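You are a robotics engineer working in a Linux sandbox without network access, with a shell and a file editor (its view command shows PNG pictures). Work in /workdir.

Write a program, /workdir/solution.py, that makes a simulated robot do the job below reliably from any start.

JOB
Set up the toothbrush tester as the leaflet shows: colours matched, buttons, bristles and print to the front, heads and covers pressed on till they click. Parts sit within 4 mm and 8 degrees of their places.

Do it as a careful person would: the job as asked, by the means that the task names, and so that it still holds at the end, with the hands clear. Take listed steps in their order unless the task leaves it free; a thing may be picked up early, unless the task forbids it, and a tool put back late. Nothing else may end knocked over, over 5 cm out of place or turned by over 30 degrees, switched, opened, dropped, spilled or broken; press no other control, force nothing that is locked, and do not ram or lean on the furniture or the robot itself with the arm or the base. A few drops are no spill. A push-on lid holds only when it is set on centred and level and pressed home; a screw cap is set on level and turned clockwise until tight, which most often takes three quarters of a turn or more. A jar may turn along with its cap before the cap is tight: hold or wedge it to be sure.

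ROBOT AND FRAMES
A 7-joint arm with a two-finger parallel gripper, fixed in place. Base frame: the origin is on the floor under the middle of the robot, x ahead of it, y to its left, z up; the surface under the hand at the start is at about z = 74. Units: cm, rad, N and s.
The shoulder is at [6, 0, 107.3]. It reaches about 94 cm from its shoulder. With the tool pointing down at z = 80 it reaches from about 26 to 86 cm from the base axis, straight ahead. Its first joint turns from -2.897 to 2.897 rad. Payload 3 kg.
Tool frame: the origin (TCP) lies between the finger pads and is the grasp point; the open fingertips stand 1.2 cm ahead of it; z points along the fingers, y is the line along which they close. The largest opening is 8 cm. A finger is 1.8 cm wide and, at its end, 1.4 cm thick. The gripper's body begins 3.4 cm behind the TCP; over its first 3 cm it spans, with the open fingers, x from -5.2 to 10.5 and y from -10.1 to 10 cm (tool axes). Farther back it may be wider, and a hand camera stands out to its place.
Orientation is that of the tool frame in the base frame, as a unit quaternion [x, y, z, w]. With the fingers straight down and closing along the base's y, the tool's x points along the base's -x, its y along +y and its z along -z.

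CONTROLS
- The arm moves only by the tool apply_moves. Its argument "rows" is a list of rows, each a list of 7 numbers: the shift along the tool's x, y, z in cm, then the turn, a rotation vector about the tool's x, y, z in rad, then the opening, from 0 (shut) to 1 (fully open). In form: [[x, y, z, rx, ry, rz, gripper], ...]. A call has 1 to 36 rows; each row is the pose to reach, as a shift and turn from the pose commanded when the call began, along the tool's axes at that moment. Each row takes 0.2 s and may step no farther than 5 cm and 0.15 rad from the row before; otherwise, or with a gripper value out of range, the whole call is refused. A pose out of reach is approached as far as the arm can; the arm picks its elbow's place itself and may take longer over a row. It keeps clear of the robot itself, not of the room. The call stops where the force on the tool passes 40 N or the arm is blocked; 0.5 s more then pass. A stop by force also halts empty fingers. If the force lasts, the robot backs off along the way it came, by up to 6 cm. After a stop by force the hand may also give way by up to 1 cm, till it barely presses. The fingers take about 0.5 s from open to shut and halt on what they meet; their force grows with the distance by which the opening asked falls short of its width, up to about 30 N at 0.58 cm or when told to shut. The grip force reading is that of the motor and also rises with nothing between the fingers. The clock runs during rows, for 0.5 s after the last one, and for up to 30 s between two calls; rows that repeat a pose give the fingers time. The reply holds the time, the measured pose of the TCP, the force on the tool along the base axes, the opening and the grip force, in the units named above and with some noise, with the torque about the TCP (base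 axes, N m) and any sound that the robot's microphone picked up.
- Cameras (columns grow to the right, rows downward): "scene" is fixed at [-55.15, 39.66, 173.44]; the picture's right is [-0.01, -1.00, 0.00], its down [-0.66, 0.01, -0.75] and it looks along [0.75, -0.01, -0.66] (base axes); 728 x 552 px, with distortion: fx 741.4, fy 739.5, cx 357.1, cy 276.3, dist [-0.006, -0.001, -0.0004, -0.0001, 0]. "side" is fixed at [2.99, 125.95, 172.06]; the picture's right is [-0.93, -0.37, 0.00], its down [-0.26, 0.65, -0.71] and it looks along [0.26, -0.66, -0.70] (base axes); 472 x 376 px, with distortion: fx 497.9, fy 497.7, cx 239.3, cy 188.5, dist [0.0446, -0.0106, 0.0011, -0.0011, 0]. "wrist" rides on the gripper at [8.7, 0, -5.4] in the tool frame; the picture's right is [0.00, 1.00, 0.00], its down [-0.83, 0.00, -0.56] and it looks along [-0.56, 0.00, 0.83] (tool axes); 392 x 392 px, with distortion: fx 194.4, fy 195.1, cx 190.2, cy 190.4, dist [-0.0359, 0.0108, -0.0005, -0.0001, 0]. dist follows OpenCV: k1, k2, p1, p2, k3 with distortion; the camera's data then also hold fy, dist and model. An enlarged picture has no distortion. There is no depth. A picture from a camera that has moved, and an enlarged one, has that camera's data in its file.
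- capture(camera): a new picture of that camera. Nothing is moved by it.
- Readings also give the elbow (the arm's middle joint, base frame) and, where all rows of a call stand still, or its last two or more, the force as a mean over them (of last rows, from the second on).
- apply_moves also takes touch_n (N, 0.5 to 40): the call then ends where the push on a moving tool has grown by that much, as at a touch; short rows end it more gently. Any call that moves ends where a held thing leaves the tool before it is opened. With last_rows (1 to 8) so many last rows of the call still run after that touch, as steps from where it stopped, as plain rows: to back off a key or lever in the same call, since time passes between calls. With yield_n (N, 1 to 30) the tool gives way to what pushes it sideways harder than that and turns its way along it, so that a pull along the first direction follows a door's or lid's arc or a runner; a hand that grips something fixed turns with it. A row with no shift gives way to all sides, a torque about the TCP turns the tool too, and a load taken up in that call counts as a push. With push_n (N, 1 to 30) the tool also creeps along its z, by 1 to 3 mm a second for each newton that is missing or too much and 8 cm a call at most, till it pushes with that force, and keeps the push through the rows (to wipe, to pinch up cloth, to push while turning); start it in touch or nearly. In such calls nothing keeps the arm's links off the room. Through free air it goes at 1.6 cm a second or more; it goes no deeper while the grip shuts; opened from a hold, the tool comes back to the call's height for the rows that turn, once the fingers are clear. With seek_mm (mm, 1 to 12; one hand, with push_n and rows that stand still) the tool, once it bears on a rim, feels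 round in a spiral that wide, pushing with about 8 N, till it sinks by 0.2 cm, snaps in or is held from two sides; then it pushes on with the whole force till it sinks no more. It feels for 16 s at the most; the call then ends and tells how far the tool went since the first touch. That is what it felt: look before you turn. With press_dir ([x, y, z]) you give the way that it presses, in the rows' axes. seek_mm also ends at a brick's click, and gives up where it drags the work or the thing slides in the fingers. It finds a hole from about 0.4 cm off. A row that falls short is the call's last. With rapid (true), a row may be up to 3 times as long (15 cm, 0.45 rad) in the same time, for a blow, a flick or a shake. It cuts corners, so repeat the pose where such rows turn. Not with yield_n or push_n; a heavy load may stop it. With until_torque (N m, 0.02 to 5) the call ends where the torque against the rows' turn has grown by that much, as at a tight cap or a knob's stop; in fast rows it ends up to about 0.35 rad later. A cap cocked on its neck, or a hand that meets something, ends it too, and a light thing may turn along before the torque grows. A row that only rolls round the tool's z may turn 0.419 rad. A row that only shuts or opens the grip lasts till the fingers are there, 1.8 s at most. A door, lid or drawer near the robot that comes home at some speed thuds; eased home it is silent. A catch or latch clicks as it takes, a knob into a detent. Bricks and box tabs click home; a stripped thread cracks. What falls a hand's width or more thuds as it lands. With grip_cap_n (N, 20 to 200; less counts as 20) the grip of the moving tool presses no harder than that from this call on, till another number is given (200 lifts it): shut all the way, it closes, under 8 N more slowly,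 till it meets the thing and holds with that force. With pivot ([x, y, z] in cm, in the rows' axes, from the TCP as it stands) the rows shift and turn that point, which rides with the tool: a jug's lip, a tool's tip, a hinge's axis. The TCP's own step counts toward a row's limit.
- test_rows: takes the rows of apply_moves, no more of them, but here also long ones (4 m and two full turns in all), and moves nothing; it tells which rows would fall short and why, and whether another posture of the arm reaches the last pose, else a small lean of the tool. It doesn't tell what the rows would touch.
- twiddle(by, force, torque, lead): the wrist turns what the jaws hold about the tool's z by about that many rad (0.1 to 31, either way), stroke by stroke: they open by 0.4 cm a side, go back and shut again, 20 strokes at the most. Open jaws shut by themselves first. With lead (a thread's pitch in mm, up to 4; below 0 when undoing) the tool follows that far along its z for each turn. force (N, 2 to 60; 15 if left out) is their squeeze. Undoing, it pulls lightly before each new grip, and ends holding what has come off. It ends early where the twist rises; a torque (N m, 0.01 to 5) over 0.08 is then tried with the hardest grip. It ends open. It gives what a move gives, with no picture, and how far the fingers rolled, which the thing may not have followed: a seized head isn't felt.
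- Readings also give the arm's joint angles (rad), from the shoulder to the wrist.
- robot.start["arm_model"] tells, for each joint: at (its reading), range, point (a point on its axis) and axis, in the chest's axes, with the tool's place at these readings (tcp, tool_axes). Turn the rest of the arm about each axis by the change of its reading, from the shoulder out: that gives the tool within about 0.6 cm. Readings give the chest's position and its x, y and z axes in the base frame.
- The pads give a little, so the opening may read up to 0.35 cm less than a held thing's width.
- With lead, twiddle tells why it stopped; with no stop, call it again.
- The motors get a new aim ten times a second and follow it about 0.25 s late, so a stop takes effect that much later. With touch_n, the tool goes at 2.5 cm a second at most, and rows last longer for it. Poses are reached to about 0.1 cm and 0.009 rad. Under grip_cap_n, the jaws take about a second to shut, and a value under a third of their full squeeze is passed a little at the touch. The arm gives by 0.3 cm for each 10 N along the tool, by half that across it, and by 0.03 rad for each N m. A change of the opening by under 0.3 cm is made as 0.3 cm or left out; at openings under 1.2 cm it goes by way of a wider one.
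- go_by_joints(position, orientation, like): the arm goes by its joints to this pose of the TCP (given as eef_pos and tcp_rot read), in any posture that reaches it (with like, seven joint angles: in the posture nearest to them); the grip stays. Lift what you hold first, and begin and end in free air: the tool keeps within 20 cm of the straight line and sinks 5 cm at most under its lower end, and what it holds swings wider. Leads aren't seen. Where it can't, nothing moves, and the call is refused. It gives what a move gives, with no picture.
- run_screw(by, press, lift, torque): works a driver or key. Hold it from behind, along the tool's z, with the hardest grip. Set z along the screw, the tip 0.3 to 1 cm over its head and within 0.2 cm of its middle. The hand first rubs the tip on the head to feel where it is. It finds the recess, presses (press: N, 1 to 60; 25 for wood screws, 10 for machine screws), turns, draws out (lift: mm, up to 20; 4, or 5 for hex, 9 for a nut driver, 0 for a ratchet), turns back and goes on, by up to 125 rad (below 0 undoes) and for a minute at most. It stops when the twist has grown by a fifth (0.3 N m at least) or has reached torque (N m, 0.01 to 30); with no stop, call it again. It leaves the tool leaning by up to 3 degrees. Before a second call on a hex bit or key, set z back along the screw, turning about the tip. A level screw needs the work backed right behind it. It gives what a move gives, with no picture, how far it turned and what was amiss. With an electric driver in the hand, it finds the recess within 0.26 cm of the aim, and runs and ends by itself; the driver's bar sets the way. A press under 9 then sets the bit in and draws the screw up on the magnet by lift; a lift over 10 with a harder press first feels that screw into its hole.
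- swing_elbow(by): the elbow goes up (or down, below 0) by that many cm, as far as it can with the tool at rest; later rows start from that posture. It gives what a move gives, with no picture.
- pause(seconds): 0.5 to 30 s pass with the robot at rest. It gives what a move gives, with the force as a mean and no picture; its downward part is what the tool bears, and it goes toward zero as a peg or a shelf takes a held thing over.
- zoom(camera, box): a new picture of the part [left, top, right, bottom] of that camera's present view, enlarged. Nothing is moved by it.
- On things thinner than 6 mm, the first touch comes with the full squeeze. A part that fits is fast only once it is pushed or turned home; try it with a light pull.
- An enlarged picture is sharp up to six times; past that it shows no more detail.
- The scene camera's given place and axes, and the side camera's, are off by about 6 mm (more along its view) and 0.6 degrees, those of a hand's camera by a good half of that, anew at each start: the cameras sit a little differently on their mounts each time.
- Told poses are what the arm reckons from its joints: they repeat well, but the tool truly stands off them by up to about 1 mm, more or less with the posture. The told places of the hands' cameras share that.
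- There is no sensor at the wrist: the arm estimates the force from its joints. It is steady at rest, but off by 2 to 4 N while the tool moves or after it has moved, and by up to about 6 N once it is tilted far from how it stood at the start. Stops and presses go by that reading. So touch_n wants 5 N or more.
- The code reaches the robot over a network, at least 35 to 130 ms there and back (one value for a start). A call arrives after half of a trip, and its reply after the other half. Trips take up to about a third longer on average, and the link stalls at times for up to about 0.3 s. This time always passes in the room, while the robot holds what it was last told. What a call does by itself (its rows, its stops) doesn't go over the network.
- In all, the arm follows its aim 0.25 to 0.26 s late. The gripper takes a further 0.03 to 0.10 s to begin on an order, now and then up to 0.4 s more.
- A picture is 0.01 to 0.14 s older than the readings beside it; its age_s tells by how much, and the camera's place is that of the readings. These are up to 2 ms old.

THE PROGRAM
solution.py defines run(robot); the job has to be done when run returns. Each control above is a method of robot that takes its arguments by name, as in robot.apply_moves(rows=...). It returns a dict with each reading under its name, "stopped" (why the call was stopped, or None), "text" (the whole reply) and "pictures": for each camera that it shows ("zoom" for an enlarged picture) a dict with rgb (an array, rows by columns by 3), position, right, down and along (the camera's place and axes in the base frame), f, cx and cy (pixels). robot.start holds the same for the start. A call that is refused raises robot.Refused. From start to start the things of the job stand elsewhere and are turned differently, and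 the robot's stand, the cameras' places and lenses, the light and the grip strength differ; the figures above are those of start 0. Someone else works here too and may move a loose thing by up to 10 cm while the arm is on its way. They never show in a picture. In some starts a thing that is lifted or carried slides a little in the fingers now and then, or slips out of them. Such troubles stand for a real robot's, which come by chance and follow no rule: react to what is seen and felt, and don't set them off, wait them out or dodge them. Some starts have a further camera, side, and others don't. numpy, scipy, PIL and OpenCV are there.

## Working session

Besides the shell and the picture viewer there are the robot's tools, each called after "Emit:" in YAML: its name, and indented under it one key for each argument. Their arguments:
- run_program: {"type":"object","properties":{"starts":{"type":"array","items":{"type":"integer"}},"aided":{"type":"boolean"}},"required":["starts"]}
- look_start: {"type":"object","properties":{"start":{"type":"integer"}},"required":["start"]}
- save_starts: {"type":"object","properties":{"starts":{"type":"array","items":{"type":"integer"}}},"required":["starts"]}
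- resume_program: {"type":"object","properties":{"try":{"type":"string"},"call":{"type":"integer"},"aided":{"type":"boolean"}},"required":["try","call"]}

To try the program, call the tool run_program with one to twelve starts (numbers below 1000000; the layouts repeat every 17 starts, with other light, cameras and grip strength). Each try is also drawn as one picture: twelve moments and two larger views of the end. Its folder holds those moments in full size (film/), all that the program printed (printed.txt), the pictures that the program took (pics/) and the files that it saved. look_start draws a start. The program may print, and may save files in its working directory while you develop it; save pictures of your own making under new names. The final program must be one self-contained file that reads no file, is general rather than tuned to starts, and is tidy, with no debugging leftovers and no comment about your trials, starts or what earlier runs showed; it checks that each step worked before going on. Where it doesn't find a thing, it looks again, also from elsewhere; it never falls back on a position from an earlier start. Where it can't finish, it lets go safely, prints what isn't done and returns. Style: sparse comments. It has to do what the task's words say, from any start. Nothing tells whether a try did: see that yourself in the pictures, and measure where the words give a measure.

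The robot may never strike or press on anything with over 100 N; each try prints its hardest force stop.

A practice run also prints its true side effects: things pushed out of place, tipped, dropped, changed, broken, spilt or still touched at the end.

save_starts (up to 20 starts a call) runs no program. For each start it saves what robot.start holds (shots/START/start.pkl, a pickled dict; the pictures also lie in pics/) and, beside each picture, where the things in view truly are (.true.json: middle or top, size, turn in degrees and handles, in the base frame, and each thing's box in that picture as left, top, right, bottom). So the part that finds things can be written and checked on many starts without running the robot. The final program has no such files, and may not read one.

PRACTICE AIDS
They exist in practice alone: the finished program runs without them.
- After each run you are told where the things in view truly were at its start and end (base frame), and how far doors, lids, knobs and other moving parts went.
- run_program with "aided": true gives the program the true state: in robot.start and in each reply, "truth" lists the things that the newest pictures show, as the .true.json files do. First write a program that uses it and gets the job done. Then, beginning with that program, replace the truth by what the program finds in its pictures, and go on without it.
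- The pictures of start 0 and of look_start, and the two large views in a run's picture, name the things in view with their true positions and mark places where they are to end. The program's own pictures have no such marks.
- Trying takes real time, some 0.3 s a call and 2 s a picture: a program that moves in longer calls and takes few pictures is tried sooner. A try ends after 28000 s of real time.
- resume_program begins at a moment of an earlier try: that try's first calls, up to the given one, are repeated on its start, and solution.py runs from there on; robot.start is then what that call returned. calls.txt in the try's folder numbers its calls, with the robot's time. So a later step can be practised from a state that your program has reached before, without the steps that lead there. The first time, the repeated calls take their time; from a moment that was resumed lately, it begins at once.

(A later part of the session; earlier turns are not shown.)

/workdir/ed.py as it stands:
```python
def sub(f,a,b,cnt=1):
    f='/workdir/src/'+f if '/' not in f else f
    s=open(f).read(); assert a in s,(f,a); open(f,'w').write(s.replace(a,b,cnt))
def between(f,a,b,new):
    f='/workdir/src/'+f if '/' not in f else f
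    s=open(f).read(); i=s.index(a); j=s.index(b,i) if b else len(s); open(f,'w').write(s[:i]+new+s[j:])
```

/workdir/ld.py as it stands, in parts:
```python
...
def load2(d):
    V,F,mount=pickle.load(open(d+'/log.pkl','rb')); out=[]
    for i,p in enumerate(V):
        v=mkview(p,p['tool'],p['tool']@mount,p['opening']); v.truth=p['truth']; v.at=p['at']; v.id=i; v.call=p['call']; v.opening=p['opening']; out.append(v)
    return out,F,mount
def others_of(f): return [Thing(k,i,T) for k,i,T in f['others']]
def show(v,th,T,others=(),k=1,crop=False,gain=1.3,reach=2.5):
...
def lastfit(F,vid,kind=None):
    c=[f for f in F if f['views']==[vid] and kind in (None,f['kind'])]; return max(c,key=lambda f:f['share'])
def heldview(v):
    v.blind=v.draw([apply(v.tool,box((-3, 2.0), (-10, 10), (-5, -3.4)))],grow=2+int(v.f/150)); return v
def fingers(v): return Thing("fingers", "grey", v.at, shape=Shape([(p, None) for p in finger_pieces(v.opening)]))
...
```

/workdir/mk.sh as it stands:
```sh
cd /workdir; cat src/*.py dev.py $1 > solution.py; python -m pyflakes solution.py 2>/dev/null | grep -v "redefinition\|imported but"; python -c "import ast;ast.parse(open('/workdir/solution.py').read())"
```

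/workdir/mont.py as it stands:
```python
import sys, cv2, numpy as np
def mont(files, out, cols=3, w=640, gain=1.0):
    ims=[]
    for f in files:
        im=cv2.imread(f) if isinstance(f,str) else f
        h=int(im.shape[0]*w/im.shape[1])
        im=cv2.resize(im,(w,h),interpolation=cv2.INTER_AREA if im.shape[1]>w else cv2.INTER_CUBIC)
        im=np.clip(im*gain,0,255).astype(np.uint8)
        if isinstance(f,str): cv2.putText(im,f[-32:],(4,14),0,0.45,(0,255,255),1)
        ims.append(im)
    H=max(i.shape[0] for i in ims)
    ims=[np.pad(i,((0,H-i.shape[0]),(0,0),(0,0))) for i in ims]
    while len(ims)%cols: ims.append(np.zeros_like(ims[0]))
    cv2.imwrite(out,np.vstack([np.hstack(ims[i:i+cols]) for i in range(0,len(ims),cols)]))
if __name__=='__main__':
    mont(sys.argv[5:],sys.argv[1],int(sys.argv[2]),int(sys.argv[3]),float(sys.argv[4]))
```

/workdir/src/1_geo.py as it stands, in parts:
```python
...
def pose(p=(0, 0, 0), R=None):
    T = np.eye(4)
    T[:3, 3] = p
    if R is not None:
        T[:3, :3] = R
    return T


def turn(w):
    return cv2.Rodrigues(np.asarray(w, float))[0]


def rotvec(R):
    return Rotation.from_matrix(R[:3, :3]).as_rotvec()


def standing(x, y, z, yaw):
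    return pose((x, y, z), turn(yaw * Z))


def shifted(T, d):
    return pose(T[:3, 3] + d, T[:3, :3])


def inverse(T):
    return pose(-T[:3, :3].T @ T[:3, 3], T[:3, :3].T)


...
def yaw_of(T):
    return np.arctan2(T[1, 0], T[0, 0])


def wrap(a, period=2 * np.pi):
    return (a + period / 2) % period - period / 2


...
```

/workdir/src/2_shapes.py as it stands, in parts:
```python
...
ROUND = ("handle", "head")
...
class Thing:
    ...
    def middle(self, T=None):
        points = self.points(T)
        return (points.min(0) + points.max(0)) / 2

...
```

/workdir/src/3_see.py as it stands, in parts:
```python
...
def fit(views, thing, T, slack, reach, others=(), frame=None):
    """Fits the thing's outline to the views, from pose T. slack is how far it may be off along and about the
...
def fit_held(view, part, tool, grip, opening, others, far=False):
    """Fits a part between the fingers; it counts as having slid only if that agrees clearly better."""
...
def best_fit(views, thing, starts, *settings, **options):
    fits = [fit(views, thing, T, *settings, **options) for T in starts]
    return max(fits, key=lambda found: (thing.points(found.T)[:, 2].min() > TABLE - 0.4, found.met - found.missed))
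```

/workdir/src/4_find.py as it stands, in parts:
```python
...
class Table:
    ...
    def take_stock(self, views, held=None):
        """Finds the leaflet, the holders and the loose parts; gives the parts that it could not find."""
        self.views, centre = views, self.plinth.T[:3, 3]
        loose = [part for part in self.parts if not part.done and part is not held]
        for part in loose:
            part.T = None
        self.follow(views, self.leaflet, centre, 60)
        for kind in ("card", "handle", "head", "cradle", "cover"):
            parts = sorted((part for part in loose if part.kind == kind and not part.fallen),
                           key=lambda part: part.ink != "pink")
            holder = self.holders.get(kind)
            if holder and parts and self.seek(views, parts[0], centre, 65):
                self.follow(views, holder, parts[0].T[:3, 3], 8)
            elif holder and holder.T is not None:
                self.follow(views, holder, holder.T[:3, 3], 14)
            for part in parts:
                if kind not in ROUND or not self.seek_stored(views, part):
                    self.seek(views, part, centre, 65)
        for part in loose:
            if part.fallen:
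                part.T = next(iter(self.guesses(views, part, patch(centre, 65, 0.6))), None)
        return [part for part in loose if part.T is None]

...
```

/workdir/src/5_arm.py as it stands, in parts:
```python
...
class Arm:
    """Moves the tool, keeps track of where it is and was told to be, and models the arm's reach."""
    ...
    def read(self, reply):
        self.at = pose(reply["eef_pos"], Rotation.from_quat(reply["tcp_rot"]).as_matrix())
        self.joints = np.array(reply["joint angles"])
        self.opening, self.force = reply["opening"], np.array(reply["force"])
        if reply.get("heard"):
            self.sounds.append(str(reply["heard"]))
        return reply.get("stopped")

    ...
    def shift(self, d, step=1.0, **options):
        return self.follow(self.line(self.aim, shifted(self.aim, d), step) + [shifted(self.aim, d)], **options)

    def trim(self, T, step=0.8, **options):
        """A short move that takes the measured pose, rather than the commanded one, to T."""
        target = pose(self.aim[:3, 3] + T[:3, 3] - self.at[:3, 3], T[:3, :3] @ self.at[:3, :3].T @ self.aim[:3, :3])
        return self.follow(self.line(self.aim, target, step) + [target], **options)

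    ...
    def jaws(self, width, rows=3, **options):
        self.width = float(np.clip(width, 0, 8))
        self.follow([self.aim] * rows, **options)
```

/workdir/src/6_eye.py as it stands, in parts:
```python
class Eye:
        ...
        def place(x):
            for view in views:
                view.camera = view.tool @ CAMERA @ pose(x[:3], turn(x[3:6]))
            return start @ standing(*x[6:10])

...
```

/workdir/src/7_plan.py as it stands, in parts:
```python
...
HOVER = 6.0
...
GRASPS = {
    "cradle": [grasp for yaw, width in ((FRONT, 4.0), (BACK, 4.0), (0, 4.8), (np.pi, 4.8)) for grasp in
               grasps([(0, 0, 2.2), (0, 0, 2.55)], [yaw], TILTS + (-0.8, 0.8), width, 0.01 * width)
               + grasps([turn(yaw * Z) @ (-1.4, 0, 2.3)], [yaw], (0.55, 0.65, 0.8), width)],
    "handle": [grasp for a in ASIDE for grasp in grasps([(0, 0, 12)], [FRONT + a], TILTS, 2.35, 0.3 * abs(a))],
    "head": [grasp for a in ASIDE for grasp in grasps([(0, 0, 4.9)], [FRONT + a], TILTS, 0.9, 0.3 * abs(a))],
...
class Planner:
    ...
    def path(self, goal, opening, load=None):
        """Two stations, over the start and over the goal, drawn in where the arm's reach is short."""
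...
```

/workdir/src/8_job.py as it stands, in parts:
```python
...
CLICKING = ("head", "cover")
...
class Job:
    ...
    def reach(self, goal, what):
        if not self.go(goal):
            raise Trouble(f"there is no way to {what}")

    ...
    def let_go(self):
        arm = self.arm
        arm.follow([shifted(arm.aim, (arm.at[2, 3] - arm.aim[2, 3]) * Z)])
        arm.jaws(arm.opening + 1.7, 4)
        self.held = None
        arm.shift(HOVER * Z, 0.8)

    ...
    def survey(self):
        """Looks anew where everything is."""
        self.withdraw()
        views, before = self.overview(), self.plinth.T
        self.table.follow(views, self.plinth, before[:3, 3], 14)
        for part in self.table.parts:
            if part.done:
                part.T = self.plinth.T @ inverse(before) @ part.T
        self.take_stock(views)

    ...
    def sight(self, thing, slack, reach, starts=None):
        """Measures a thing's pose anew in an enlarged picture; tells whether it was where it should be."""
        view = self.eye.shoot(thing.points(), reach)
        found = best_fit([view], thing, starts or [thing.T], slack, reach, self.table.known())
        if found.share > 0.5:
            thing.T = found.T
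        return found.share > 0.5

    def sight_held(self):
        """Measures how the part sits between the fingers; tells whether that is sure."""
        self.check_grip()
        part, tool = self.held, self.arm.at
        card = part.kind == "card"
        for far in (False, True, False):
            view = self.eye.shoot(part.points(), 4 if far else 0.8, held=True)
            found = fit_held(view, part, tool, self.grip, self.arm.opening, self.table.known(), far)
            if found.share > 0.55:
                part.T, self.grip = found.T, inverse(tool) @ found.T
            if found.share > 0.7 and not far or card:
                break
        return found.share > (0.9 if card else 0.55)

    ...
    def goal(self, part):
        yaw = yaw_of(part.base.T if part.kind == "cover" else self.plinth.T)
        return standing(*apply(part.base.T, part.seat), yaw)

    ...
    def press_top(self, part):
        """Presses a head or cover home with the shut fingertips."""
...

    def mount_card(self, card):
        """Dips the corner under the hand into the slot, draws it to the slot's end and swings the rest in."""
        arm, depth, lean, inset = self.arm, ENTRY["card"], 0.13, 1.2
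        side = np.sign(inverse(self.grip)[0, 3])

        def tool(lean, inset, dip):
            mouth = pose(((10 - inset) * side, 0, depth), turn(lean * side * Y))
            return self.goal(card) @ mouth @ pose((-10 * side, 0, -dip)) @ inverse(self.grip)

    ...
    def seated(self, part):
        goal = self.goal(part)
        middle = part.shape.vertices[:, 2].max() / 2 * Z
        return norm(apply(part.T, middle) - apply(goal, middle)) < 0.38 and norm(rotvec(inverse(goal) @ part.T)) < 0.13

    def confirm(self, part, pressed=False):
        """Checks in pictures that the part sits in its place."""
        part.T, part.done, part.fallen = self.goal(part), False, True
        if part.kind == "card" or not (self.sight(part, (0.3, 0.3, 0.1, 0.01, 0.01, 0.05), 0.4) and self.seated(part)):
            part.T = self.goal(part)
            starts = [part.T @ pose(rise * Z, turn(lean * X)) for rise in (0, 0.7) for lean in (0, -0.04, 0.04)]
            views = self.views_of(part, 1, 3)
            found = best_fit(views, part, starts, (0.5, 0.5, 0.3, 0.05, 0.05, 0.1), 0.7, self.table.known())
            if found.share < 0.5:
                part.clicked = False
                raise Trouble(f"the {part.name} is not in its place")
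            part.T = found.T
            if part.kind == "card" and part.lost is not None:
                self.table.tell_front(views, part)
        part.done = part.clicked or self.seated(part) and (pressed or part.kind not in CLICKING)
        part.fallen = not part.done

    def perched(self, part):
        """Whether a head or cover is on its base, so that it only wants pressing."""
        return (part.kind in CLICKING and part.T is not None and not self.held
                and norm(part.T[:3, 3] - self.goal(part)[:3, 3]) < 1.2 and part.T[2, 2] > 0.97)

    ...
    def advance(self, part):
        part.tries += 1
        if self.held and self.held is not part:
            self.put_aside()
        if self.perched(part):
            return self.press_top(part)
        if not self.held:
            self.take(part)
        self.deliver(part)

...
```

```bash
cd /workdir; cat > t.py <<'EOF'
import glob,re,collections
tot=collections.Counter()
for d in sorted(glob.glob('runs/02[0-7]*')):
    try: L=open(d+'/out.txt').read().split('\n')
    except: continue
    cur=None
    for l in L:
        if l.startswith('TAKE'): cur=' '.join(l.split()[1:-4])
        m=re.match(r'  held (\w+) op (\S+) slip (\[.*?\]) (\[.*?\]) err (\[.*?\]) yaw (\S+) tilt (\S+)/(\S+) share (\S+) (v\d+)',l)
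        if m and cur and 'card' not in cur:
            k=cur.split()[-1]; tot[k]+=1
            sl=[float(x) for x in m[3][1:-1].split()]; ro=[float(x) for x in m[4][1:-1].split()]
            if float(m[8])<20 and (abs(float(m[6]))>4.5 or k in('head','handle') and (float(m[9])<0.86 or abs(ro[2])>4)): print(d[5:],cur,m[1],m[2],m[3],m[4],'yaw',m[6],m[7],m[8],m[9],m[10])
print(tot)
EOF
python t.py | cut -c1-150
```

```text
021_start16 black handle True 2.29 [ 0.   -0.    0.13] [0.06 0.21 4.7 ] yaw 0.3 0.3 0 0.93 v52
021_start16 black handle True 2.29 [ 0.01 -0.    0.13] [0.06 0.3  4.91] yaw 0.7 0.1 0 0.96 v54
021_start16 black handle True 2.29 [ 0.02 -0.    0.13] [-0.03  0.38  5.  ] yaw 0.1 0.1 0 0.92 v56
022_start170 pink cover True 1.84 [-0.01 -0.01  0.  ] [-0.1   0.03  0.06] yaw 15.1 0.2 0 1.00 v223
022_start170 pink cover True 1.84 [-0.01 -0.01 -0.  ] [-0.12  0.04  0.08] yaw 14.6 0.3 0 0.97 v225
022_start170 pink cover True 1.84 [-0.01 -0.01  0.  ] [-0.13 -0.    0.1 ] yaw 15.1 0.3 0 0.99 v227
022_start170 black cover True 1.86 [ 0.01 -0.01 -0.03] [ 0.05 -0.09 -0.07] yaw 27.3 0.2 0 1.00 v232
022_start170 black cover True 1.86 [ 0.03 -0.   -0.04] [ 0.07 -0.1  -0.08] yaw 27.8 0.4 0 0.99 v234
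022_start171 black handle True 2.32 [0.01 0.01 0.05] [0.07 0.04 1.52] yaw 1.9 0.2 0 0.84 v50
022_start180 pink head True 0.83 [ 0.06  0.05 -0.04] [ 0.53 -0.32  6.73] yaw -6.5 0.4 1 0.74 v79
022_start183 teal head True 0.82 [-0.05  0.04 -0.01] [0.72 0.61 4.95] yaw -5.1 0.8 1 0.79 v59
022_start183 pink head True 0.82 [ 0.09  0.05 -0.08] [ 0.86 -0.99  5.1 ] yaw -5.1 1.0 1 0.75 v66
022_start183 black head True 0.82 [-0.02  0.06 -0.05] [1.04 0.45 3.56] yaw -3.7 1.2 2 0.81 v73
022_start185 teal handle True 2.28 [-0.08 -0.    0.16] [0.25 0.19 4.3 ] yaw 0.5 0.2 0 0.98 v36
022_start185 teal handle True 2.28 [-0.07 -0.    0.16] [0.34 0.24 4.55] yaw -0.0 0.1 0 0.99 v38
022_start185 teal handle True 2.28 [-0.07 -0.    0.16] [0.26 0.32 4.71] yaw -0.2 0.2 0 0.97 v40
022_start185 black handle True 2.28 [-0.06 -0.01  0.14] [0.02 0.24 4.03] yaw -0.1 0.2 0 0.88 v147
022_start185 black handle True 2.28 [-0.05 -0.01  0.14] [-0.01  0.28  4.11] yaw -0.1 0.2 0 0.93 v149
022_start185 black handle True 2.28 [-0.05 -0.01  0.13] [0.01 0.37 4.16] yaw -0.1 0.1 0 0.90 v151
023_start202 black head True 0.8 [0.05 0.07 0.01] [ 0.81 -0.02 -7.83] yaw 0.1 0.3 0 0.88 v74
023_start202 black head True 0.8 [0.05 0.07 0.01] [ 0.74 -0.02 -7.81] yaw 0.3 0.3 0 0.95 v76
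023_start205 black handle True 2.3 [ 0.    0.03 -0.02] [ 0.42  0.2  -0.36] yaw 1.1 0.2 0 0.84 v53
023_start205 teal head True 0.75 [0.05 0.03 0.15] [0.56 0.18 4.57] yaw 0.1 0.9 1 0.99 v61
023_start205 teal head True 0.75 [0.04 0.03 0.15] [0.43 0.12 4.86] yaw 0.5 0.2 0 0.99 v63
023_start213 teal handle True 2.27 [ 0.04 -0.03  0.01] [-0.13  0.21  5.7 ] yaw 0.3 0.3 0 0.99 v35
023_start213 teal handle True 2.31 [ 0.04 -0.04  0.01] [-0.12  0.22  5.88] yaw 0.7 0.3 0 0.93 v37
023_start213 black handle True 2.31 [ 0.03 -0.04 -0.09] [-0.27  0.27 -0.09] yaw -0.2 0.3 0 0.84 v52
024_start225 teal head True 0.81 [ 0.05  0.03 -0.03] [-1.03 -0.03 -0.35] yaw 0.2 0.8 1 0.84 v79
024_start226 teal handle True 2.46 [ 0.02  0.02 -0.12] [-0.03  0.79  0.93] yaw 10.0 0.0 0 0.97 v75
024_start228 teal handle True 2.3 [-0.01 -0.03 -0.02] [0.24 0.1  0.03] yaw -114.7 0.2 1 0.72 v63
024_start228 teal handle True 2.3 [-0.   -0.02 -0.02] [0.46 0.15 0.2 ] yaw -114.6 0.4 0 0.78 v64
024_start228 teal handle True 2.3 [ 0.   -0.02 -0.02] [0.45 0.16 0.19] yaw -115.1 0.2 0 0.77 v66
024_start228 teal handle True 2.3 [ 0.06 -0.02 -0.04] [ 0.55  0.27 -1.87] yaw -112.9 0.2 0 0.78 v68
024_start228 teal handle True 2.3 [ 0.02 -0.02 -0.12] [ 0.16  0.1  -4.08] yaw -113.8 0.3 0 0.74 v69
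024_start228 teal handle True 2.3 [ 0.02 -0.02 -0.12] [ 0.33  0.18 -4.41] yaw -113.0 0.1 0 0.77 v71
024_start228 teal handle True 2.3 [ 0.05 -0.02 -0.21] [ 0.47  0.37 -5.77] yaw -111.6 0.5 1 0.77 v72
024_start228 teal handle True 2.3 [ 0.05 -0.02 -0.21] [ 0.52  0.39 -5.85] yaw -112.1 0.2 0 0.78 v74
024_start228 teal handle True 2.3 [ 0.08 -0.03 -0.33] [ 0.07  0.45 -8.51] yaw -109.9 0.2 0 0.75 v75
024_start228 teal handle True 2.3 [ 0.08 -0.03 -0.33] [ 0.04  0.5  -8.49] yaw -110.1 0.3 0 0.74 v77
024_start228 teal handle True 2.38 [ 0.01 -0.01 -0.01] [ 0.06  0.   -0.41] yaw 2.0 0.2 0 0.85 v92
025_start239 black handle True 2.3 [-0.    0.03 -0.  ] [ 0.44  0.13 -0.56] yaw 0.9 0.2 0 0.83 v53
025_start239 black handle True 2.3 [-0.    0.03 -0.  ] [ 0.52  0.18 -0.36] yaw 0.7 0.2 0 0.84 v55
025_start239 black handle True 2.3 [-0.    0.03 -0.  ] [ 0.6   0.17 -0.42] yaw 0.1 0.2 0 0.85 v57
025_start246 black handle True 2.33 [-0.01 -0.04 -0.  ] [-0.34 -0.04  0.65] yaw -0.1 0.2 0 0.85 v69
025_start247 teal handle True 0.32 [-0.17 -0.05  1.55] [0.12 3.16 0.47] yaw 0.0 3.2 0 0.75 v44
025_start247 pink handle True 2.28 [-0.03 -0.07  0.09] [-0.08  0.67  4.54] yaw 0.5 0.7 0 0.99 v53
025_start247 pink handle True 2.28 [-0.03 -0.07  0.08] [-0.03  0.59  4.52] yaw -0.2 0.2 0 0.97 v55
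025_start247 pink handle True 2.28 [-0.02 -0.07  0.08] [-0.14  0.69  4.58] yaw 0.0 0.1 0 0.96 v57
025_start249 black handle True 2.3 [0.01 0.05 0.04] [ 0.16  0.24 -7.12] yaw 0.2 0.2 0 0.94 v52
025_start249 black handle True 2.3 [0.02 0.05 0.04] [ 0.1   0.23 -7.16] yaw -0.7 0.3 0 0.92 v54
025_start249 black handle True 2.3 [0.02 0.05 0.03] [ 0.1   0.26 -7.27] yaw -0.0 0.2 0 0.93 v56
025_start249 pink head True 0.84 [ 0.06  0.04 -0.08] [1.29 0.19 6.69] yaw -6.5 1.1 2 0.80 v66
027_start250 teal head True 0.78 [-0.12  0.11  0.61] [ 0.39 -1.47 -2.1 ] yaw 16.1 1.3 2 0.75 v59
027_start250 teal head True 0.78 [-0.12  0.11  0.61] [ 0.29 -1.46 -2.24] yaw 17.2 0.1 1 0.72 v61
027_start253 black head True 0.84 [ 0.09  0.07 -0.07] [1.08 0.17 1.53] yaw -1.6 0.9 2 0.76 v86
027_start256 black handle True 2.32 [-0.    0.02 -0.03] [0.15 0.09 0.25] yaw 0.5 0.4 0 0.82 v52
027_start256 black handle True 2.32 [-0.    0.02 -0.03] [0.19 0.07 0.38] yaw 0.0 0.4 1 0.85 v54
027_start256 pink head True 0.8 [0.06 0.04 0.01] [ 0.84  0.36 -4.92] yaw -0.1 0.6 1 0.98 v67
027_start256 pink head True 0.8 [0.06 0.04 0.01] [ 0.84  0.36 -5.01] yaw 0.4 0.4 0 0.96 v69
027_start257 teal head True 0.83 [-0.02  0.01 -0.08] [0.92 0.62 4.18] yaw -3.9 1.3 2 0.82 v67
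Counter({'handle': 643, 'cover': 544, 'cradle': 506, 'head': 485})
```

```bash
cd /workdir; cat > /tmp/e.py <<'EOF'
from ed import *
between('3_see.py','''    spin = 0.03 if part.kind in ROUND''','''def best_fit''','''    spin = 0.03 if part.kind in ROUND else 0.005
    still = fit([view], part, tool @ grip, (0.04, 0.04, 0.04, 0.005, 0.005, spin), 0.1, **settings)
    slides, slack = [(0, 0)], (0.4, 0.05, 0.4, 0.01, 0.1, 3 * spin)
    if far:
        slides = product(np.linspace(-0.6, 0.6, 7), np.arange(-0.7, 3.6, 0.7))
    elif still.share < 0.85:
        slides = product((0, -0.2, 0.2), (0, 0.5, 1.0))
    starts = [shifted(tool @ pose(R=turn(swing * Y)) @ grip, -drop * Z) for swing, drop in slides]
    slid = best_fit([view], part, starts, slack, 0.4, **settings)
    if part.kind in ROUND and max(still.share, slid.share) < 0.92:
        starts = [T @ standing(0, 0, 0, a) for T in (still.T, slid.T) for a in np.linspace(-0.75, 0.75, 7)]
        slid = best_fit([view], part, starts, slack, 0.4, **settings)
    return slid if slid.share > still.share + 0.05 else still


''')
EOF
python /tmp/e.py; cat > th2.py <<'EOF'
# refit held round parts of logged runs: python th2.py run-globs
from ld import *
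import sys,time
for pat in sys.argv[1:]:
 for d in sorted(glob.glob(f'runs/{pat}*')):
  V,F,m=load2(d); seen=set(); n=0; E=[]
  for f in F:
    if f['frame'] is None or f['views'][0] in seen or f['kind'] not in ROUND: continue
    seen.add(f['views'][0]); v=heldview(V[f['views'][0]]); th=Thing(f['kind'],f['ink']); tool=f['frame']
    tr=[t for k,c,t in v.truth if (k,c)==(th.kind,th.ink)]
    if not tr or tr[0]['tilt']>15: continue
    old=lastfit(F,v.id,th.kind)
    if old['share']>0.93: continue
    r=fit_held(v,th,tool,inverse(tool)@f['T0'],v.opening,others_of(f))
    e=lambda T:np.degrees(wrap(yaw_of(T)-np.radians(tr[0]['yaw'])))
    n+=1
    if abs(e(r.T))>2.5 or abs(e(old['T']))>4: print(d[5:],v.id,th.name,f"old {old['share']:.2f} {e(old['T']):.1f} new {r.share:.2f} {e(r.T):.1f}",(th.middle(r.T)-tr[0]['centre']).round(2),flush=True)
EOF
export OMP_NUM_THREADS=1 OPENBLAS_NUM_THREADS=1; (python th2.py 027 025 > /tmp/a.txt 2>&1 & python th2.py 022 023 > /tmp/b.txt 2>&1; wait); cat /tmp/a.txt /tmp/b.txt
```

```text
027_start250 59 teal head old 0.75 16.1 new 0.82 59.1 [ 0.1   0.13 -0.35]
027_start250 61 teal head old 0.72 17.2 new 0.86 -11.5 [-0.07  0.09 -0.31]
025_start249 66 pink head old 0.80 -6.5 new 0.96 -0.7 [-0.1   0.01  0.03]
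022_start180 79 pink head old 0.74 -6.5 new 0.99 -0.2 [-0.06 -0.01  0.09]
022_start183 59 teal head old 0.79 -5.1 new 0.97 -0.7 [-0.13 -0.03  0.01]
022_start183 66 pink head old 0.75 -5.1 new 1.00 -0.6 [-0.11 -0.03  0.08]
Traceback (most recent call last):
  File "/workdir/th2.py", line 6, in <module>
    V,F,m=load2(d); seen=set(); n=0; E=[]
          ~~~~~^^^
  File "/workdir/ld.py", line 40, in load2
    V,F,mount=pickle.load(open(d+'/log.pkl','rb')); out=[]
                          ~~~~^^^^^^^^^^^^^^^^^^^
FileNotFoundError: [Errno 2] No such file or directory: 'runs/023_start202/log.pkl'
```

```bash
cd /workdir; cat > t.py <<'EOF'
from ld import *
V,F,m=load2('runs/027_start250'); ims=[]
v=heldview(V[59]); f=[x for x in F if x['views']==[59]][0]; th=Thing('head','teal'); tool=f['frame']; oth=others_of(f)+[fingers(v)]
for dr in (0,0.25):
  for a in (0,-0.25,-0.5,0.25,0.75):
    r=fit([v],th,shifted(f['T0'],-dr*Z)@standing(0,0,0,a),(0.4,0.05,0.4,0.01,0.1,0.09),0.4,oth,tool)
    d=inverse(tool)@r.T@inverse(inverse(tool)@f['T0']); print(dr,a,r.met,r.missed,d[:3,3],np.degrees(rotvec(d)))
    if dr==0: ims.append(show(v,th,r.T,oth))
mont(ims,'v/a.png',5,360)
EOF
python t.py
```

```text
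0 0 55 55 [-0.105  0.021  0.235] [-0.606  2.067  1.159]
0 -0.25 49 55 [-0.032  0.021  0.175] [-0.015  1.678 17.663]
0 -0.5 51 55 [ 0.128  0.024 -0.036] [ 0.549  1.697 34.049]
0 0.25 64 58 [-0.185  0.061  0.086] [ -0.901   4.918 -14.291]
0 0.75 54 55 [-0.003  0.082 -0.03 ] [ -1.729   3.592 -42.084]
0.25 0 78 19 [-0.081  0.033  0.378] [-0.491  0.259  7.507]
0.25 -0.25 91 5 [-0.044 -0.045  0.363] [-1.455  0.015 13.566]
0.25 -0.5 54 26 [-0.069 -0.019  0.384] [-0.786  0.269 29.885]
0.25 0.25 65 32 [-0.112  0.032  0.363] [ -1.014   0.79  -17.243]
0.25 0.75 65 19 [-0.003  0.062  0.272] [ -1.02    0.372 -47.113]
```

View /workdir/v/a.png

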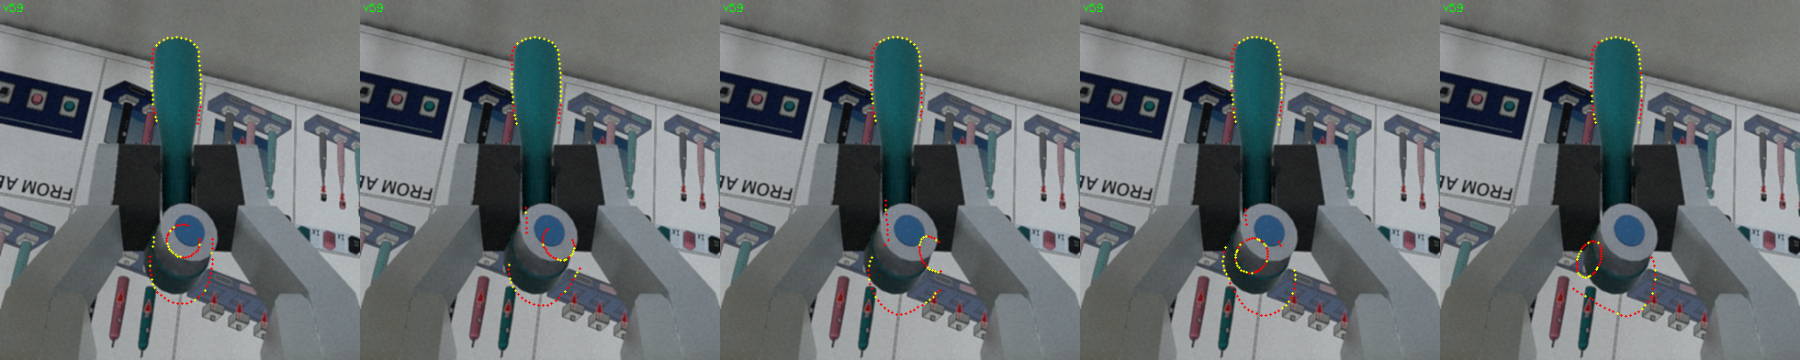

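```bash
cd /workdir; cat > /tmp/e.py <<'EOF'
from ed import *
between('3_see.py','''    spin = 0.03 if part.kind in ROUND''','''def best_fit''','''    roll = 0.03 if part.kind in ROUND else 0.005
    still = fit([view], part, tool @ grip, (0.04, 0.04, 0.04, 0.005, 0.005, roll), 0.1, **settings)
    slides, slack = [(0, 0, 0)], (0.4, 0.05, 0.4, 0.01, 0.1, 3 * roll)
    if far:
        slides = product(np.linspace(-0.6, 0.6, 7), np.arange(-0.7, 3.6, 0.7), [0])
    elif part.kind == "head" and still.share < 0.92:
        slides = product((0, -0.15, 0.15), np.arange(0, 1.1, 0.2), (0, -0.25, 0.25, -0.5, 0.5))
    elif still.share < 0.85:
        slides = product((0, -0.2, 0.2), (0, 0.5, 1.0), (0, -0.25, 0.25) if part.kind in ROUND else [0])
    starts = [shifted(tool @ pose(R=turn(swing * Y)) @ grip, -drop * Z) @ standing(0, 0, 0, spin)
              for swing, drop, spin in slides]
    slid = best_fit([view], part, starts, slack, 0.4, **settings)
    return fit([view], part, slid.T, slack, 0.15, **settings) if slid.share > still.share + 0.05 else still


''')
EOF
python /tmp/e.py; sed -i 's/  V,F,m=load2(d); seen/  if not os.path.exists(d+"\/log.pkl"): continue\n  V,F,m=load2(d); seen/; s/if abs(e(r.T))>2.5 or abs(e(old\[.T.\]))>4:/if abs(e(r.T))>2.5 or abs(e(old["T"]))>4 or th.kind=="head" and r.share<0.9:/' th2.py
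export OMP_NUM_THREADS=1 OPENBLAS_NUM_THREADS=1; (python th2.py 027 025 > /tmp/a.txt 2>&1 & python th2.py 022 023 024 > /tmp/b.txt 2>&1; wait); cat /tmp/a.txt /tmp/b.txt; sed -n 190,200p runs/027_start250/calls.txt | cut -c1-200; cat x6.py
```

```text
027_start250 59 teal head old 0.75 16.1 new 0.97 -0.7 [-0.12 -0.02 -0.09]
027_start250 61 teal head old 0.72 17.2 new 0.82 -11.8 [-0.09  0.07 -0.29]
027_start250 72 black head old 0.88 -0.6 new 0.86 -0.8 [-0.13 -0.06 -0.05]
027_start253 86 black head old 0.76 -1.6 new 0.87 -0.1 [-0.09 -0.    0.02]
025_start244 73 black head old 0.91 -0.1 new 0.88 -0.7 [-0.03 -0.03  0.1 ]
025_start245 73 black head old 0.90 0.1 new 0.87 0.4 [-0.15  0.1   0.02]
025_start248 71 black head old 0.86 -0.8 new 0.87 -0.4 [-0.14 -0.14  0.05]
025_start249 66 pink head old 0.80 -6.5 new 0.96 -0.7 [-0.1   0.01  0.03]
022_start176 72 black head old 0.91 0.2 new 0.89 0.0 [ 0.03 -0.05  0.06]
022_start180 79 pink head old 0.74 -6.5 new 0.99 -0.2 [-0.06 -0.01  0.09]
022_start180 86 black head old 0.88 -1.4 new 0.90 -0.6 [-0.04  0.02  0.11]
022_start183 59 teal head old 0.79 -5.1 new 0.97 -0.7 [-0.13 -0.03  0.01]
022_start183 66 pink head old 0.75 -5.1 new 1.00 -0.5 [-0.11 -0.03  0.08]
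024_start222 78 black handle old 0.54 1.0 new 0.71 16.0 [-0.01 -0.04  1.36]
024_start222 79 black handle old 0.86 0.3 new 0.72 14.9 [0.49 0.24 1.64]
024_start228 63 teal handle old 0.72 -109.4 new 0.70 -114.7 [-0.09  0.01  0.08]
024_start228 64 teal handle old 0.78 -110.5 new 0.79 -97.7 [-0.01 -0.01  0.04]
024_start228 66 teal handle old 0.77 -115.1 new 0.77 -115.1 [0.01 0.02 0.09]
024_start228 68 teal handle old 0.78 -112.9 new 0.77 -112.3 [-0.1  -0.02  0.08]
024_start228 69 teal handle old 0.74 -113.8 new 0.74 -128.4 [ 0.01 -0.01  0.09]
024_start228 71 teal handle old 0.77 -113.0 new 0.77 -113.0 [-0.02 -0.07  0.07]
024_start228 72 teal handle old 0.77 -111.6 new 0.83 -96.0 [-0.01 -0.06  0.  ]
024_start228 74 teal handle old 0.78 -112.1 new 0.78 -112.1 [ 0.01 -0.07  0.08]
024_start228 75 teal handle old 0.75 -109.9 new 0.89 -93.6 [-0.05 -0.06  0.06]
024_start228 77 teal handle old 0.74 -110.3 new 0.86 -92.8 [-0.06  0.    0.12]
190 301.5 s apply_moves
191 302.9 s apply_moves
192 304.3 s apply_moves
193 305.7 s apply_moves
194 307.1 s apply_moves
195 307.9 s apply_moves
196 309.5 s apply_moves
197 311.9 s apply_moves
198 311.9 s zoom
199 316.5 s apply_moves
200 317.6 s go_by_joints
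def experiment(robot):
    st=dict(robot.start); print(list(st))
    arm=Arm(robot)
    def card():
        r=robot.capture(camera='wrist'); r=robot.capture(camera='scene') if not any(t['name']=='back card' for t in r['truth']) else r
        t=[t for t in r['truth'] if t['name']=='back card'][0]; print('card',t['centre'],t['yaw'],t['tilt']); return np.array(t['centre'])
    c=np.array([-3.2,-59.5,74.1]); yaw=np.arctan2(c[1],c[0]-6)+np.pi
    arm.width=8
    arm.through([shifted(arm.at,5*Z),pose(c+25*Z,down(yaw))]); arm.raise_elbow()
    for n,a,d in ((8,0.8,(0,0,0)),(5,-0.8,(0,0,0)),(8,0,(-3,3,0)),(8,0.5,(6,-6,0))):
        c=card()
        arm.through([pose(c+4*Z,down(yaw))]); arm.trim(pose(c+1.9*Z,down(yaw))); arm.trim(pose(c+1.2*Z,down(yaw)),0.15); print(arm.at[:3,3],arm.force)
        A=arm.aim; arm.press([pose(A[:3,3]+t*np.array(d),down(yaw+t*a)) for t in np.linspace(0,1,21)[1:]],push_n=n); print(n,np.degrees(a),d,arm.at[:3,3],arm.force)
        arm.through([pose(c+25*Z,down(yaw))])
    card()
```

```bash
cd /workdir; cat > /tmp/e.py <<'EOF'
from ed import *
sub('3_see.py','np.arange(0, 1.1, 0.2)','np.arange(-0.4, 1.1, 0.2)')
sub('8_job.py','if found.share > 0.7 and not far or card:','if found.share > 0.8 and not far or card:')
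EOF
python /tmp/e.py; cat > x7.py <<'EOF'
def experiment(robot):
    arm=Arm(robot)
    def tell():
        r=robot.capture(camera='wrist'); print([(t['name'],t['centre'],t['yaw'],t['tilt']) for t in r['truth'] if t['name'].startswith('teal') or 'cradle' in t['name']], arm.force, arm.opening)
    tell(); arm.shift(-6*Z,0.5,touch_n=9); arm.jaws(0,5); tell()
    for k in range(3):
        A=arm.aim; r=robot.apply_moves(rows=[[0,0,0,0,0,-0.025*(i+1),0] for i in range(4)]+[[0,0,0,0,0,-0.1,0]]*2,until_torque=0.3); arm.read(r); arm.aim=arm.at.copy(); print(r['torque'],r['stopped'],r.get('heard')); tell()
    arm.jaws(2.6,4); arm.shift(6*Z,0.8); tell()
EOF
sh mk.sh x7.py
```

```text
(no output)
```

Emit:
resume_program:
  try: "027_start250"
  call: 197
  aided: true

```text
start 250: the program ran to its end; ended at 328 s after 13 calls; force stops 0; side effects: none; picture: runs/028_start250/film.png
truly, at the start (base frame, cm): brush cradle middle [8.6, 60.2, 75.6], turned -11.0 degrees; teal toothbrush handle middle [24.8, 52.4, 82.0], turned -34.0 degrees; brush cradle middle [22.6, 41.5, 75.6], turned -147.0 degrees; pink toothbrush handle middle [30.0, 48.9, 82.0], turned -34.0 degrees; brush cradle middle [33.7, 22.7, 75.6], turned 13.0 degrees; black toothbrush handle middle [19.7, 55.8, 82.0], turned -34.0 degrees; back card middle [72.0, 18.5, 81.4], turned -33.0 degrees; teal brush head middle [64.4, 7.9, 78.7], turned -56.0 degrees; teal head cover middle [53.4, 5.5, 75.0], turned -33.0 degrees; pink brush head middle [58.3, 17.0, 78.7], turned -56.0 degrees; pink head cover middle [45.2, 10.1, 75.0], turned -9.0 degrees; black brush head middle [61.4, 12.5, 78.7], turned -56.0 degrees; black head cover middle [52.4, 22.3, 75.0], turned -22.0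 degrees; head holder middle [61.4, 12.5, 75.3], turned -56.0 degrees
truly, at the end (base frame, cm): brush cradle middle [48.1, 30.1, 77.9], turned -45.0 degrees; teal toothbrush handle middle [37.1, 41.1, 85.9], turned -41.0 degrees; brush cradle middle [37.1, 41.1, 77.9], turned -44.0 degrees; pink toothbrush handle middle [42.6, 35.5, 85.9], turned -45.0 degrees; brush cradle middle [42.6, 35.6, 77.9], turned -45.0 degrees; black toothbrush handle middle [48.1, 30.1, 85.9], turned -45.0 degrees; back card middle [72.0, 18.5, 81.4], turned -33.0 degrees; teal brush head middle [37.1, 41.0, 95.0], turned -46.0 degrees; teal head cover middle [53.4, 5.5, 75.0], turned -33.0 degrees; pink brush head middle [58.3, 17.0, 78.7], turned -56.0 degrees; pink head cover middle [45.2, 10.1, 75.0], turned -9.0 degrees; black brush head middle [61.4, 12.5, 78.7], turned -56.0 degrees; black head cover middle [52.4, 22.3, 75.0], turned -22.0 degrees; tester plinth middle [43.5, 36.4, 75.5], turned -45.0 degrees; handle holder middle [24.8, 52.4, 75.7], turned -34.0 degrees; leaflet middle [57.6, 63.2, 87.3], turned -63.0 degrees
[('brush cradle', [48.1, 30.1, 77.9], -45.0, 0), ('teal toothbrush handle', [37.1, 41.0, 85.9], -45.0, 0), ('brush cradle', [37.1, 41.1, 77.9], -45.0, 0), ('brush cradle', [42.6, 35.6, 77.9], -45.0, 0), ('teal brush head', [37.0, 41.0, 95.0], -62.0, 1), ('teal head cover', [53.4, 5.5, 75.0], -33.0, 0)] [-0.7  1.4 -2.4] 2.48
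[('brush cradle', [48.1, 30.1, 77.9], -45.0, 0), ('teal toothbrush handle', [37.1, 41.0, 85.9], -45.0, 0), ('brush cradle', [37.1, 41.1, 77.9], -45.0, 0), ('brush cradle', [42.6, 35.6, 77.9], -45.0, 0), ('teal brush head', [37.1, 40.9, 95.0], -62.0, 1), ('teal head cover', [53.4, 5.5, 75.0], -33.0, 0)] [-0.4  1.   2.9] 0.8
[-0.08, 0.06, 0.08] None None
[('brush cradle', [48.1, 30.1, 77.9], -45.0, 0), ('teal toothbrush handle', [37.1, 41.0, 85.9], -41.0, 0), ('brush cradle', [37.1, 41.1, 77.9], -45.0, 0), ('brush cradle', [42.6, 35.6, 77.9], -45.0, 0), ('teal brush head', [37.1, 40.9, 95.0], -57.0, 1), ('teal head cover', [53.4, 5.5, 75.0], -33.0, 0)] [-1.2  1.7  1.1] 0.8
[0.08, 0.18, -0.01] None None
[('brush cradle', [48.1, 30.1, 77.9], -45.0, 0), ('teal toothbrush handle', [37.1, 41.0, 85.9], -40.0, 0), ('brush cradle', [37.1, 41.1, 77.9], -44.0, 0), ('brush cradle', [42.6, 35.6, 77.9], -45.0, 0), ('teal brush head', [37.1, 40.9, 95.0], -51.0, 1), ('teal head cover', [53.4, 5.5, 75.0], -33.0, 0)] [-0.1  1.3  0.3] 0.8
[0.03, 0.13, 0.02] None None
[('brush cradle', [48.1, 30.1, 77.9], -45.0, 0), ('teal toothbrush handle', [37.1, 41.1, 85.9], -40.0, 0), ('brush cradle', [37.1, 41.1, 77.9], -44.0, 0), ('brush cradle', [42.6, 35.6, 77.9], -45.0, 0), ('teal brush head', [37.1, 40.9, 95.0], -45.0, 1), ('teal head cover', [53.4, 5.5, 75.0], -33.0, 0)] [-1.4 -0.1  0.8] 0.8
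[('brush cradle', [48.1, 30.1, 77.9], -45.0, 0), ('teal toothbrush handle', [37.1, 41.1, 85.9], -41.0, 0), ('brush cradle', [37.1, 41.1, 77.9], -44.0, 0), ('brush cradle', [42.6, 35.6, 77.9], -45.0, 0), ('teal brush head', [37.1, 41.0, 95.0], -46.0, 1), ('teal head cover', [53.4, 5.5, 75.0], -33.0, 0)] [-0.5  1.8 -1.1] 2.6
```

```bash
cd /workdir; cat > /tmp/e.py <<'EOF'
from ed import *
sub('8_job.py','''    def mount_card(self, card):''','''    def straighten(self, head):
        """Turns a head on its handle, a little too far and back, which leaves the handle midway in its play."""
        arm, hold, spin = self.arm, GRASPS["head"][0], self.askew(head)
        arm.width = hold.width + hold.play
        self.reach(shifted(head.T @ hold.T, HOVER * Z), f"the {head.name}")
        if arm.trim(head.T @ hold.T, 0.5, touch_n=9):
            arm.jaws(0, 5)
            for back in (spin + np.copysign(0.08, spin), spin):
                arm.trim(head.T @ standing(0, 0, 0, -back) @ hold.T)
        self.let_go()
        self.confirm(head)

    def mount_card(self, card):''')
sub('8_job.py','''    def confirm(self, part, pressed=False):
        """Checks in pictures that the part sits in its place."""
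        part.T, part.done, part.fallen = self.goal(part), False, True
        if part.kind == "card" or not (self.sight(part, (0.3, 0.3, 0.1, 0.01, 0.01, 0.05), 0.4) and self.seated(part)):
            part.T = self.goal(part)
            starts = [part.T @ pose(rise * Z, turn(lean * X)) for rise in (0, 0.7) for lean in (0, -0.04, 0.04)]
''','''    def askew(self, part):
        return wrap(yaw_of(part.T) - yaw_of(self.goal(part)))

    def confirm(self, part, pressed=False):
        """Checks in pictures that the part sits in its place."""
        part.T, part.done, part.fallen = self.goal(part), False, True
        spins = (0, -0.25, 0.25, -0.5, 0.5, -0.8, 0.8) if part.kind == "head" else (0,)
        starts = [part.T @ standing(0, 0, 0, spin) for spin in spins]
        seen = part.kind != "card" and self.sight(part, (0.3, 0.3, 0.1, 0.01, 0.01, 0.05), 0.4, starts)
        if not (seen and self.seated(part)):
            part.T = self.goal(part)
            starts = [T @ pose(rise * Z, turn(lean * X)) for T in starts for rise in (0, 0.7) for lean in (0, -0.04, 0.04)]
''')
sub('8_job.py','''        part.done = part.clicked or self.seated(part) and (pressed or part.kind not in CLICKING)
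        part.fallen = not part.done
''','''        part.home = part.home or self.seated(part) and (pressed or part.kind not in CLICKING)
        part.done = part.home and (part.kind != "head" or abs(self.askew(part)) < 0.1)
        part.fallen = not part.done
''')
EOF
python /tmp/e.py; grep -n "clicked" src/*.py
```

```text
src/2_shapes.py:78:    clicked: bool = False
src/8_job.py:420:    def clicked(self):
src/8_job.py:457:            self.push(33, self.clicked)
src/8_job.py:458:            part.clicked = self.clicked()
src/8_job.py:472:        self.push(45, self.clicked)
src/8_job.py:473:        part.clicked, firm = self.clicked(), arm.force[2] > 40
src/8_job.py:545:                part.clicked = False
```

```bash
cd /workdir; cat > /tmp/e.py <<'EOF'
from ed import *
sub('8_job.py','''        return wrap(yaw_of(part.T) - yaw_of(self.goal(part)))
''','''        """How far a head's bristles are turned from the front; a few degrees count as nothing."""
        spin = wrap(yaw_of(part.T) - yaw_of(self.goal(part)))
        return spin if part.kind == "head" and abs(spin) > 0.1 else 0
''')
sub('8_job.py','''        part.home = part.home or self.seated(part) and (pressed or part.kind not in CLICKING)
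        part.done = part.home and (part.kind != "head" or abs(self.askew(part)) < 0.1)
''','''        part.clicked = part.clicked or pressed and self.seated(part)
        part.done = part.clicked and not self.askew(part) if part.kind in CLICKING else self.seated(part)
''')
sub('8_job.py','''            return self.press_top(part)
''','''            return self.straighten(part) if self.askew(part) else self.press_top(part)
''')
sub('8_job.py','so that it only wants pressing."""','so that it only wants pressing or turning."""')
sub('4_find.py','if not part.done and part is not held]','if not (part.done or part.clicked or part is held)]')
sub('8_job.py','''            if part.done:
                part.T = self.plinth.T @''','''            if part.done or part.clicked:
                part.T = self.plinth.T @''')
EOF
python /tmp/e.py; cat > t.py <<'EOF'
# refit the confirming views of heads
from ld import *
import sys,re
E=[]
for pat in sys.argv[1:]:
 for d in sorted(glob.glob(f'runs/{pat}*')):
  if not os.path.exists(d+'/log.pkl'): continue
  V,F,m=load2(d)
  for ink,i in re.findall(r'CONFIRMED (\w+) head .* v(\d+)',open(d+'/out.txt').read()):
    i=int(i); c=[x for x in F if x['views']==[i] and x['kind']=='head']
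    if not c: continue
    f=c[0]; v=V[i]; th=Thing('head',ink); tr=[t for k,c,t in v.truth if (k,c)==('head',ink)]
    if not tr: continue
    r=best_fit([v],th,[f['T0']@standing(0,0,0,a) for a in (0,-.25,.25,-.5,.5,-.8,.8)],f['slack'],f['reach'],others_of(f))
    e=np.degrees(wrap(yaw_of(r.T)-np.radians(tr[0]['yaw']))); E.append((e,r.share))
    if abs(e)>2 or r.share<.75 or abs(tr[0]['yaw']%90-45)>4: print(d,ink,i,f'{e:.1f} {r.share:.2f} old {f["share"]:.2f}',tr[0]['yaw'])
E=np.array(E); print(len(E),E.mean(0),E.std(0))
EOF
export OMP_NUM_THREADS=1 OPENBLAS_NUM_THREADS=1; (python t.py 027 025 > /tmp/a.txt 2>&1 & python t.py 022 023 024 > /tmp/b.txt 2>&1; wait); cat /tmp/a.txt /tmp/b.txt
```

```text
runs/027_start250 teal 63 -0.6 0.94 old 0.54 -62.0
60 [0.073 0.969] [0.567 0.018]
72 [0.092 0.967] [0.529 0.02 ]
```

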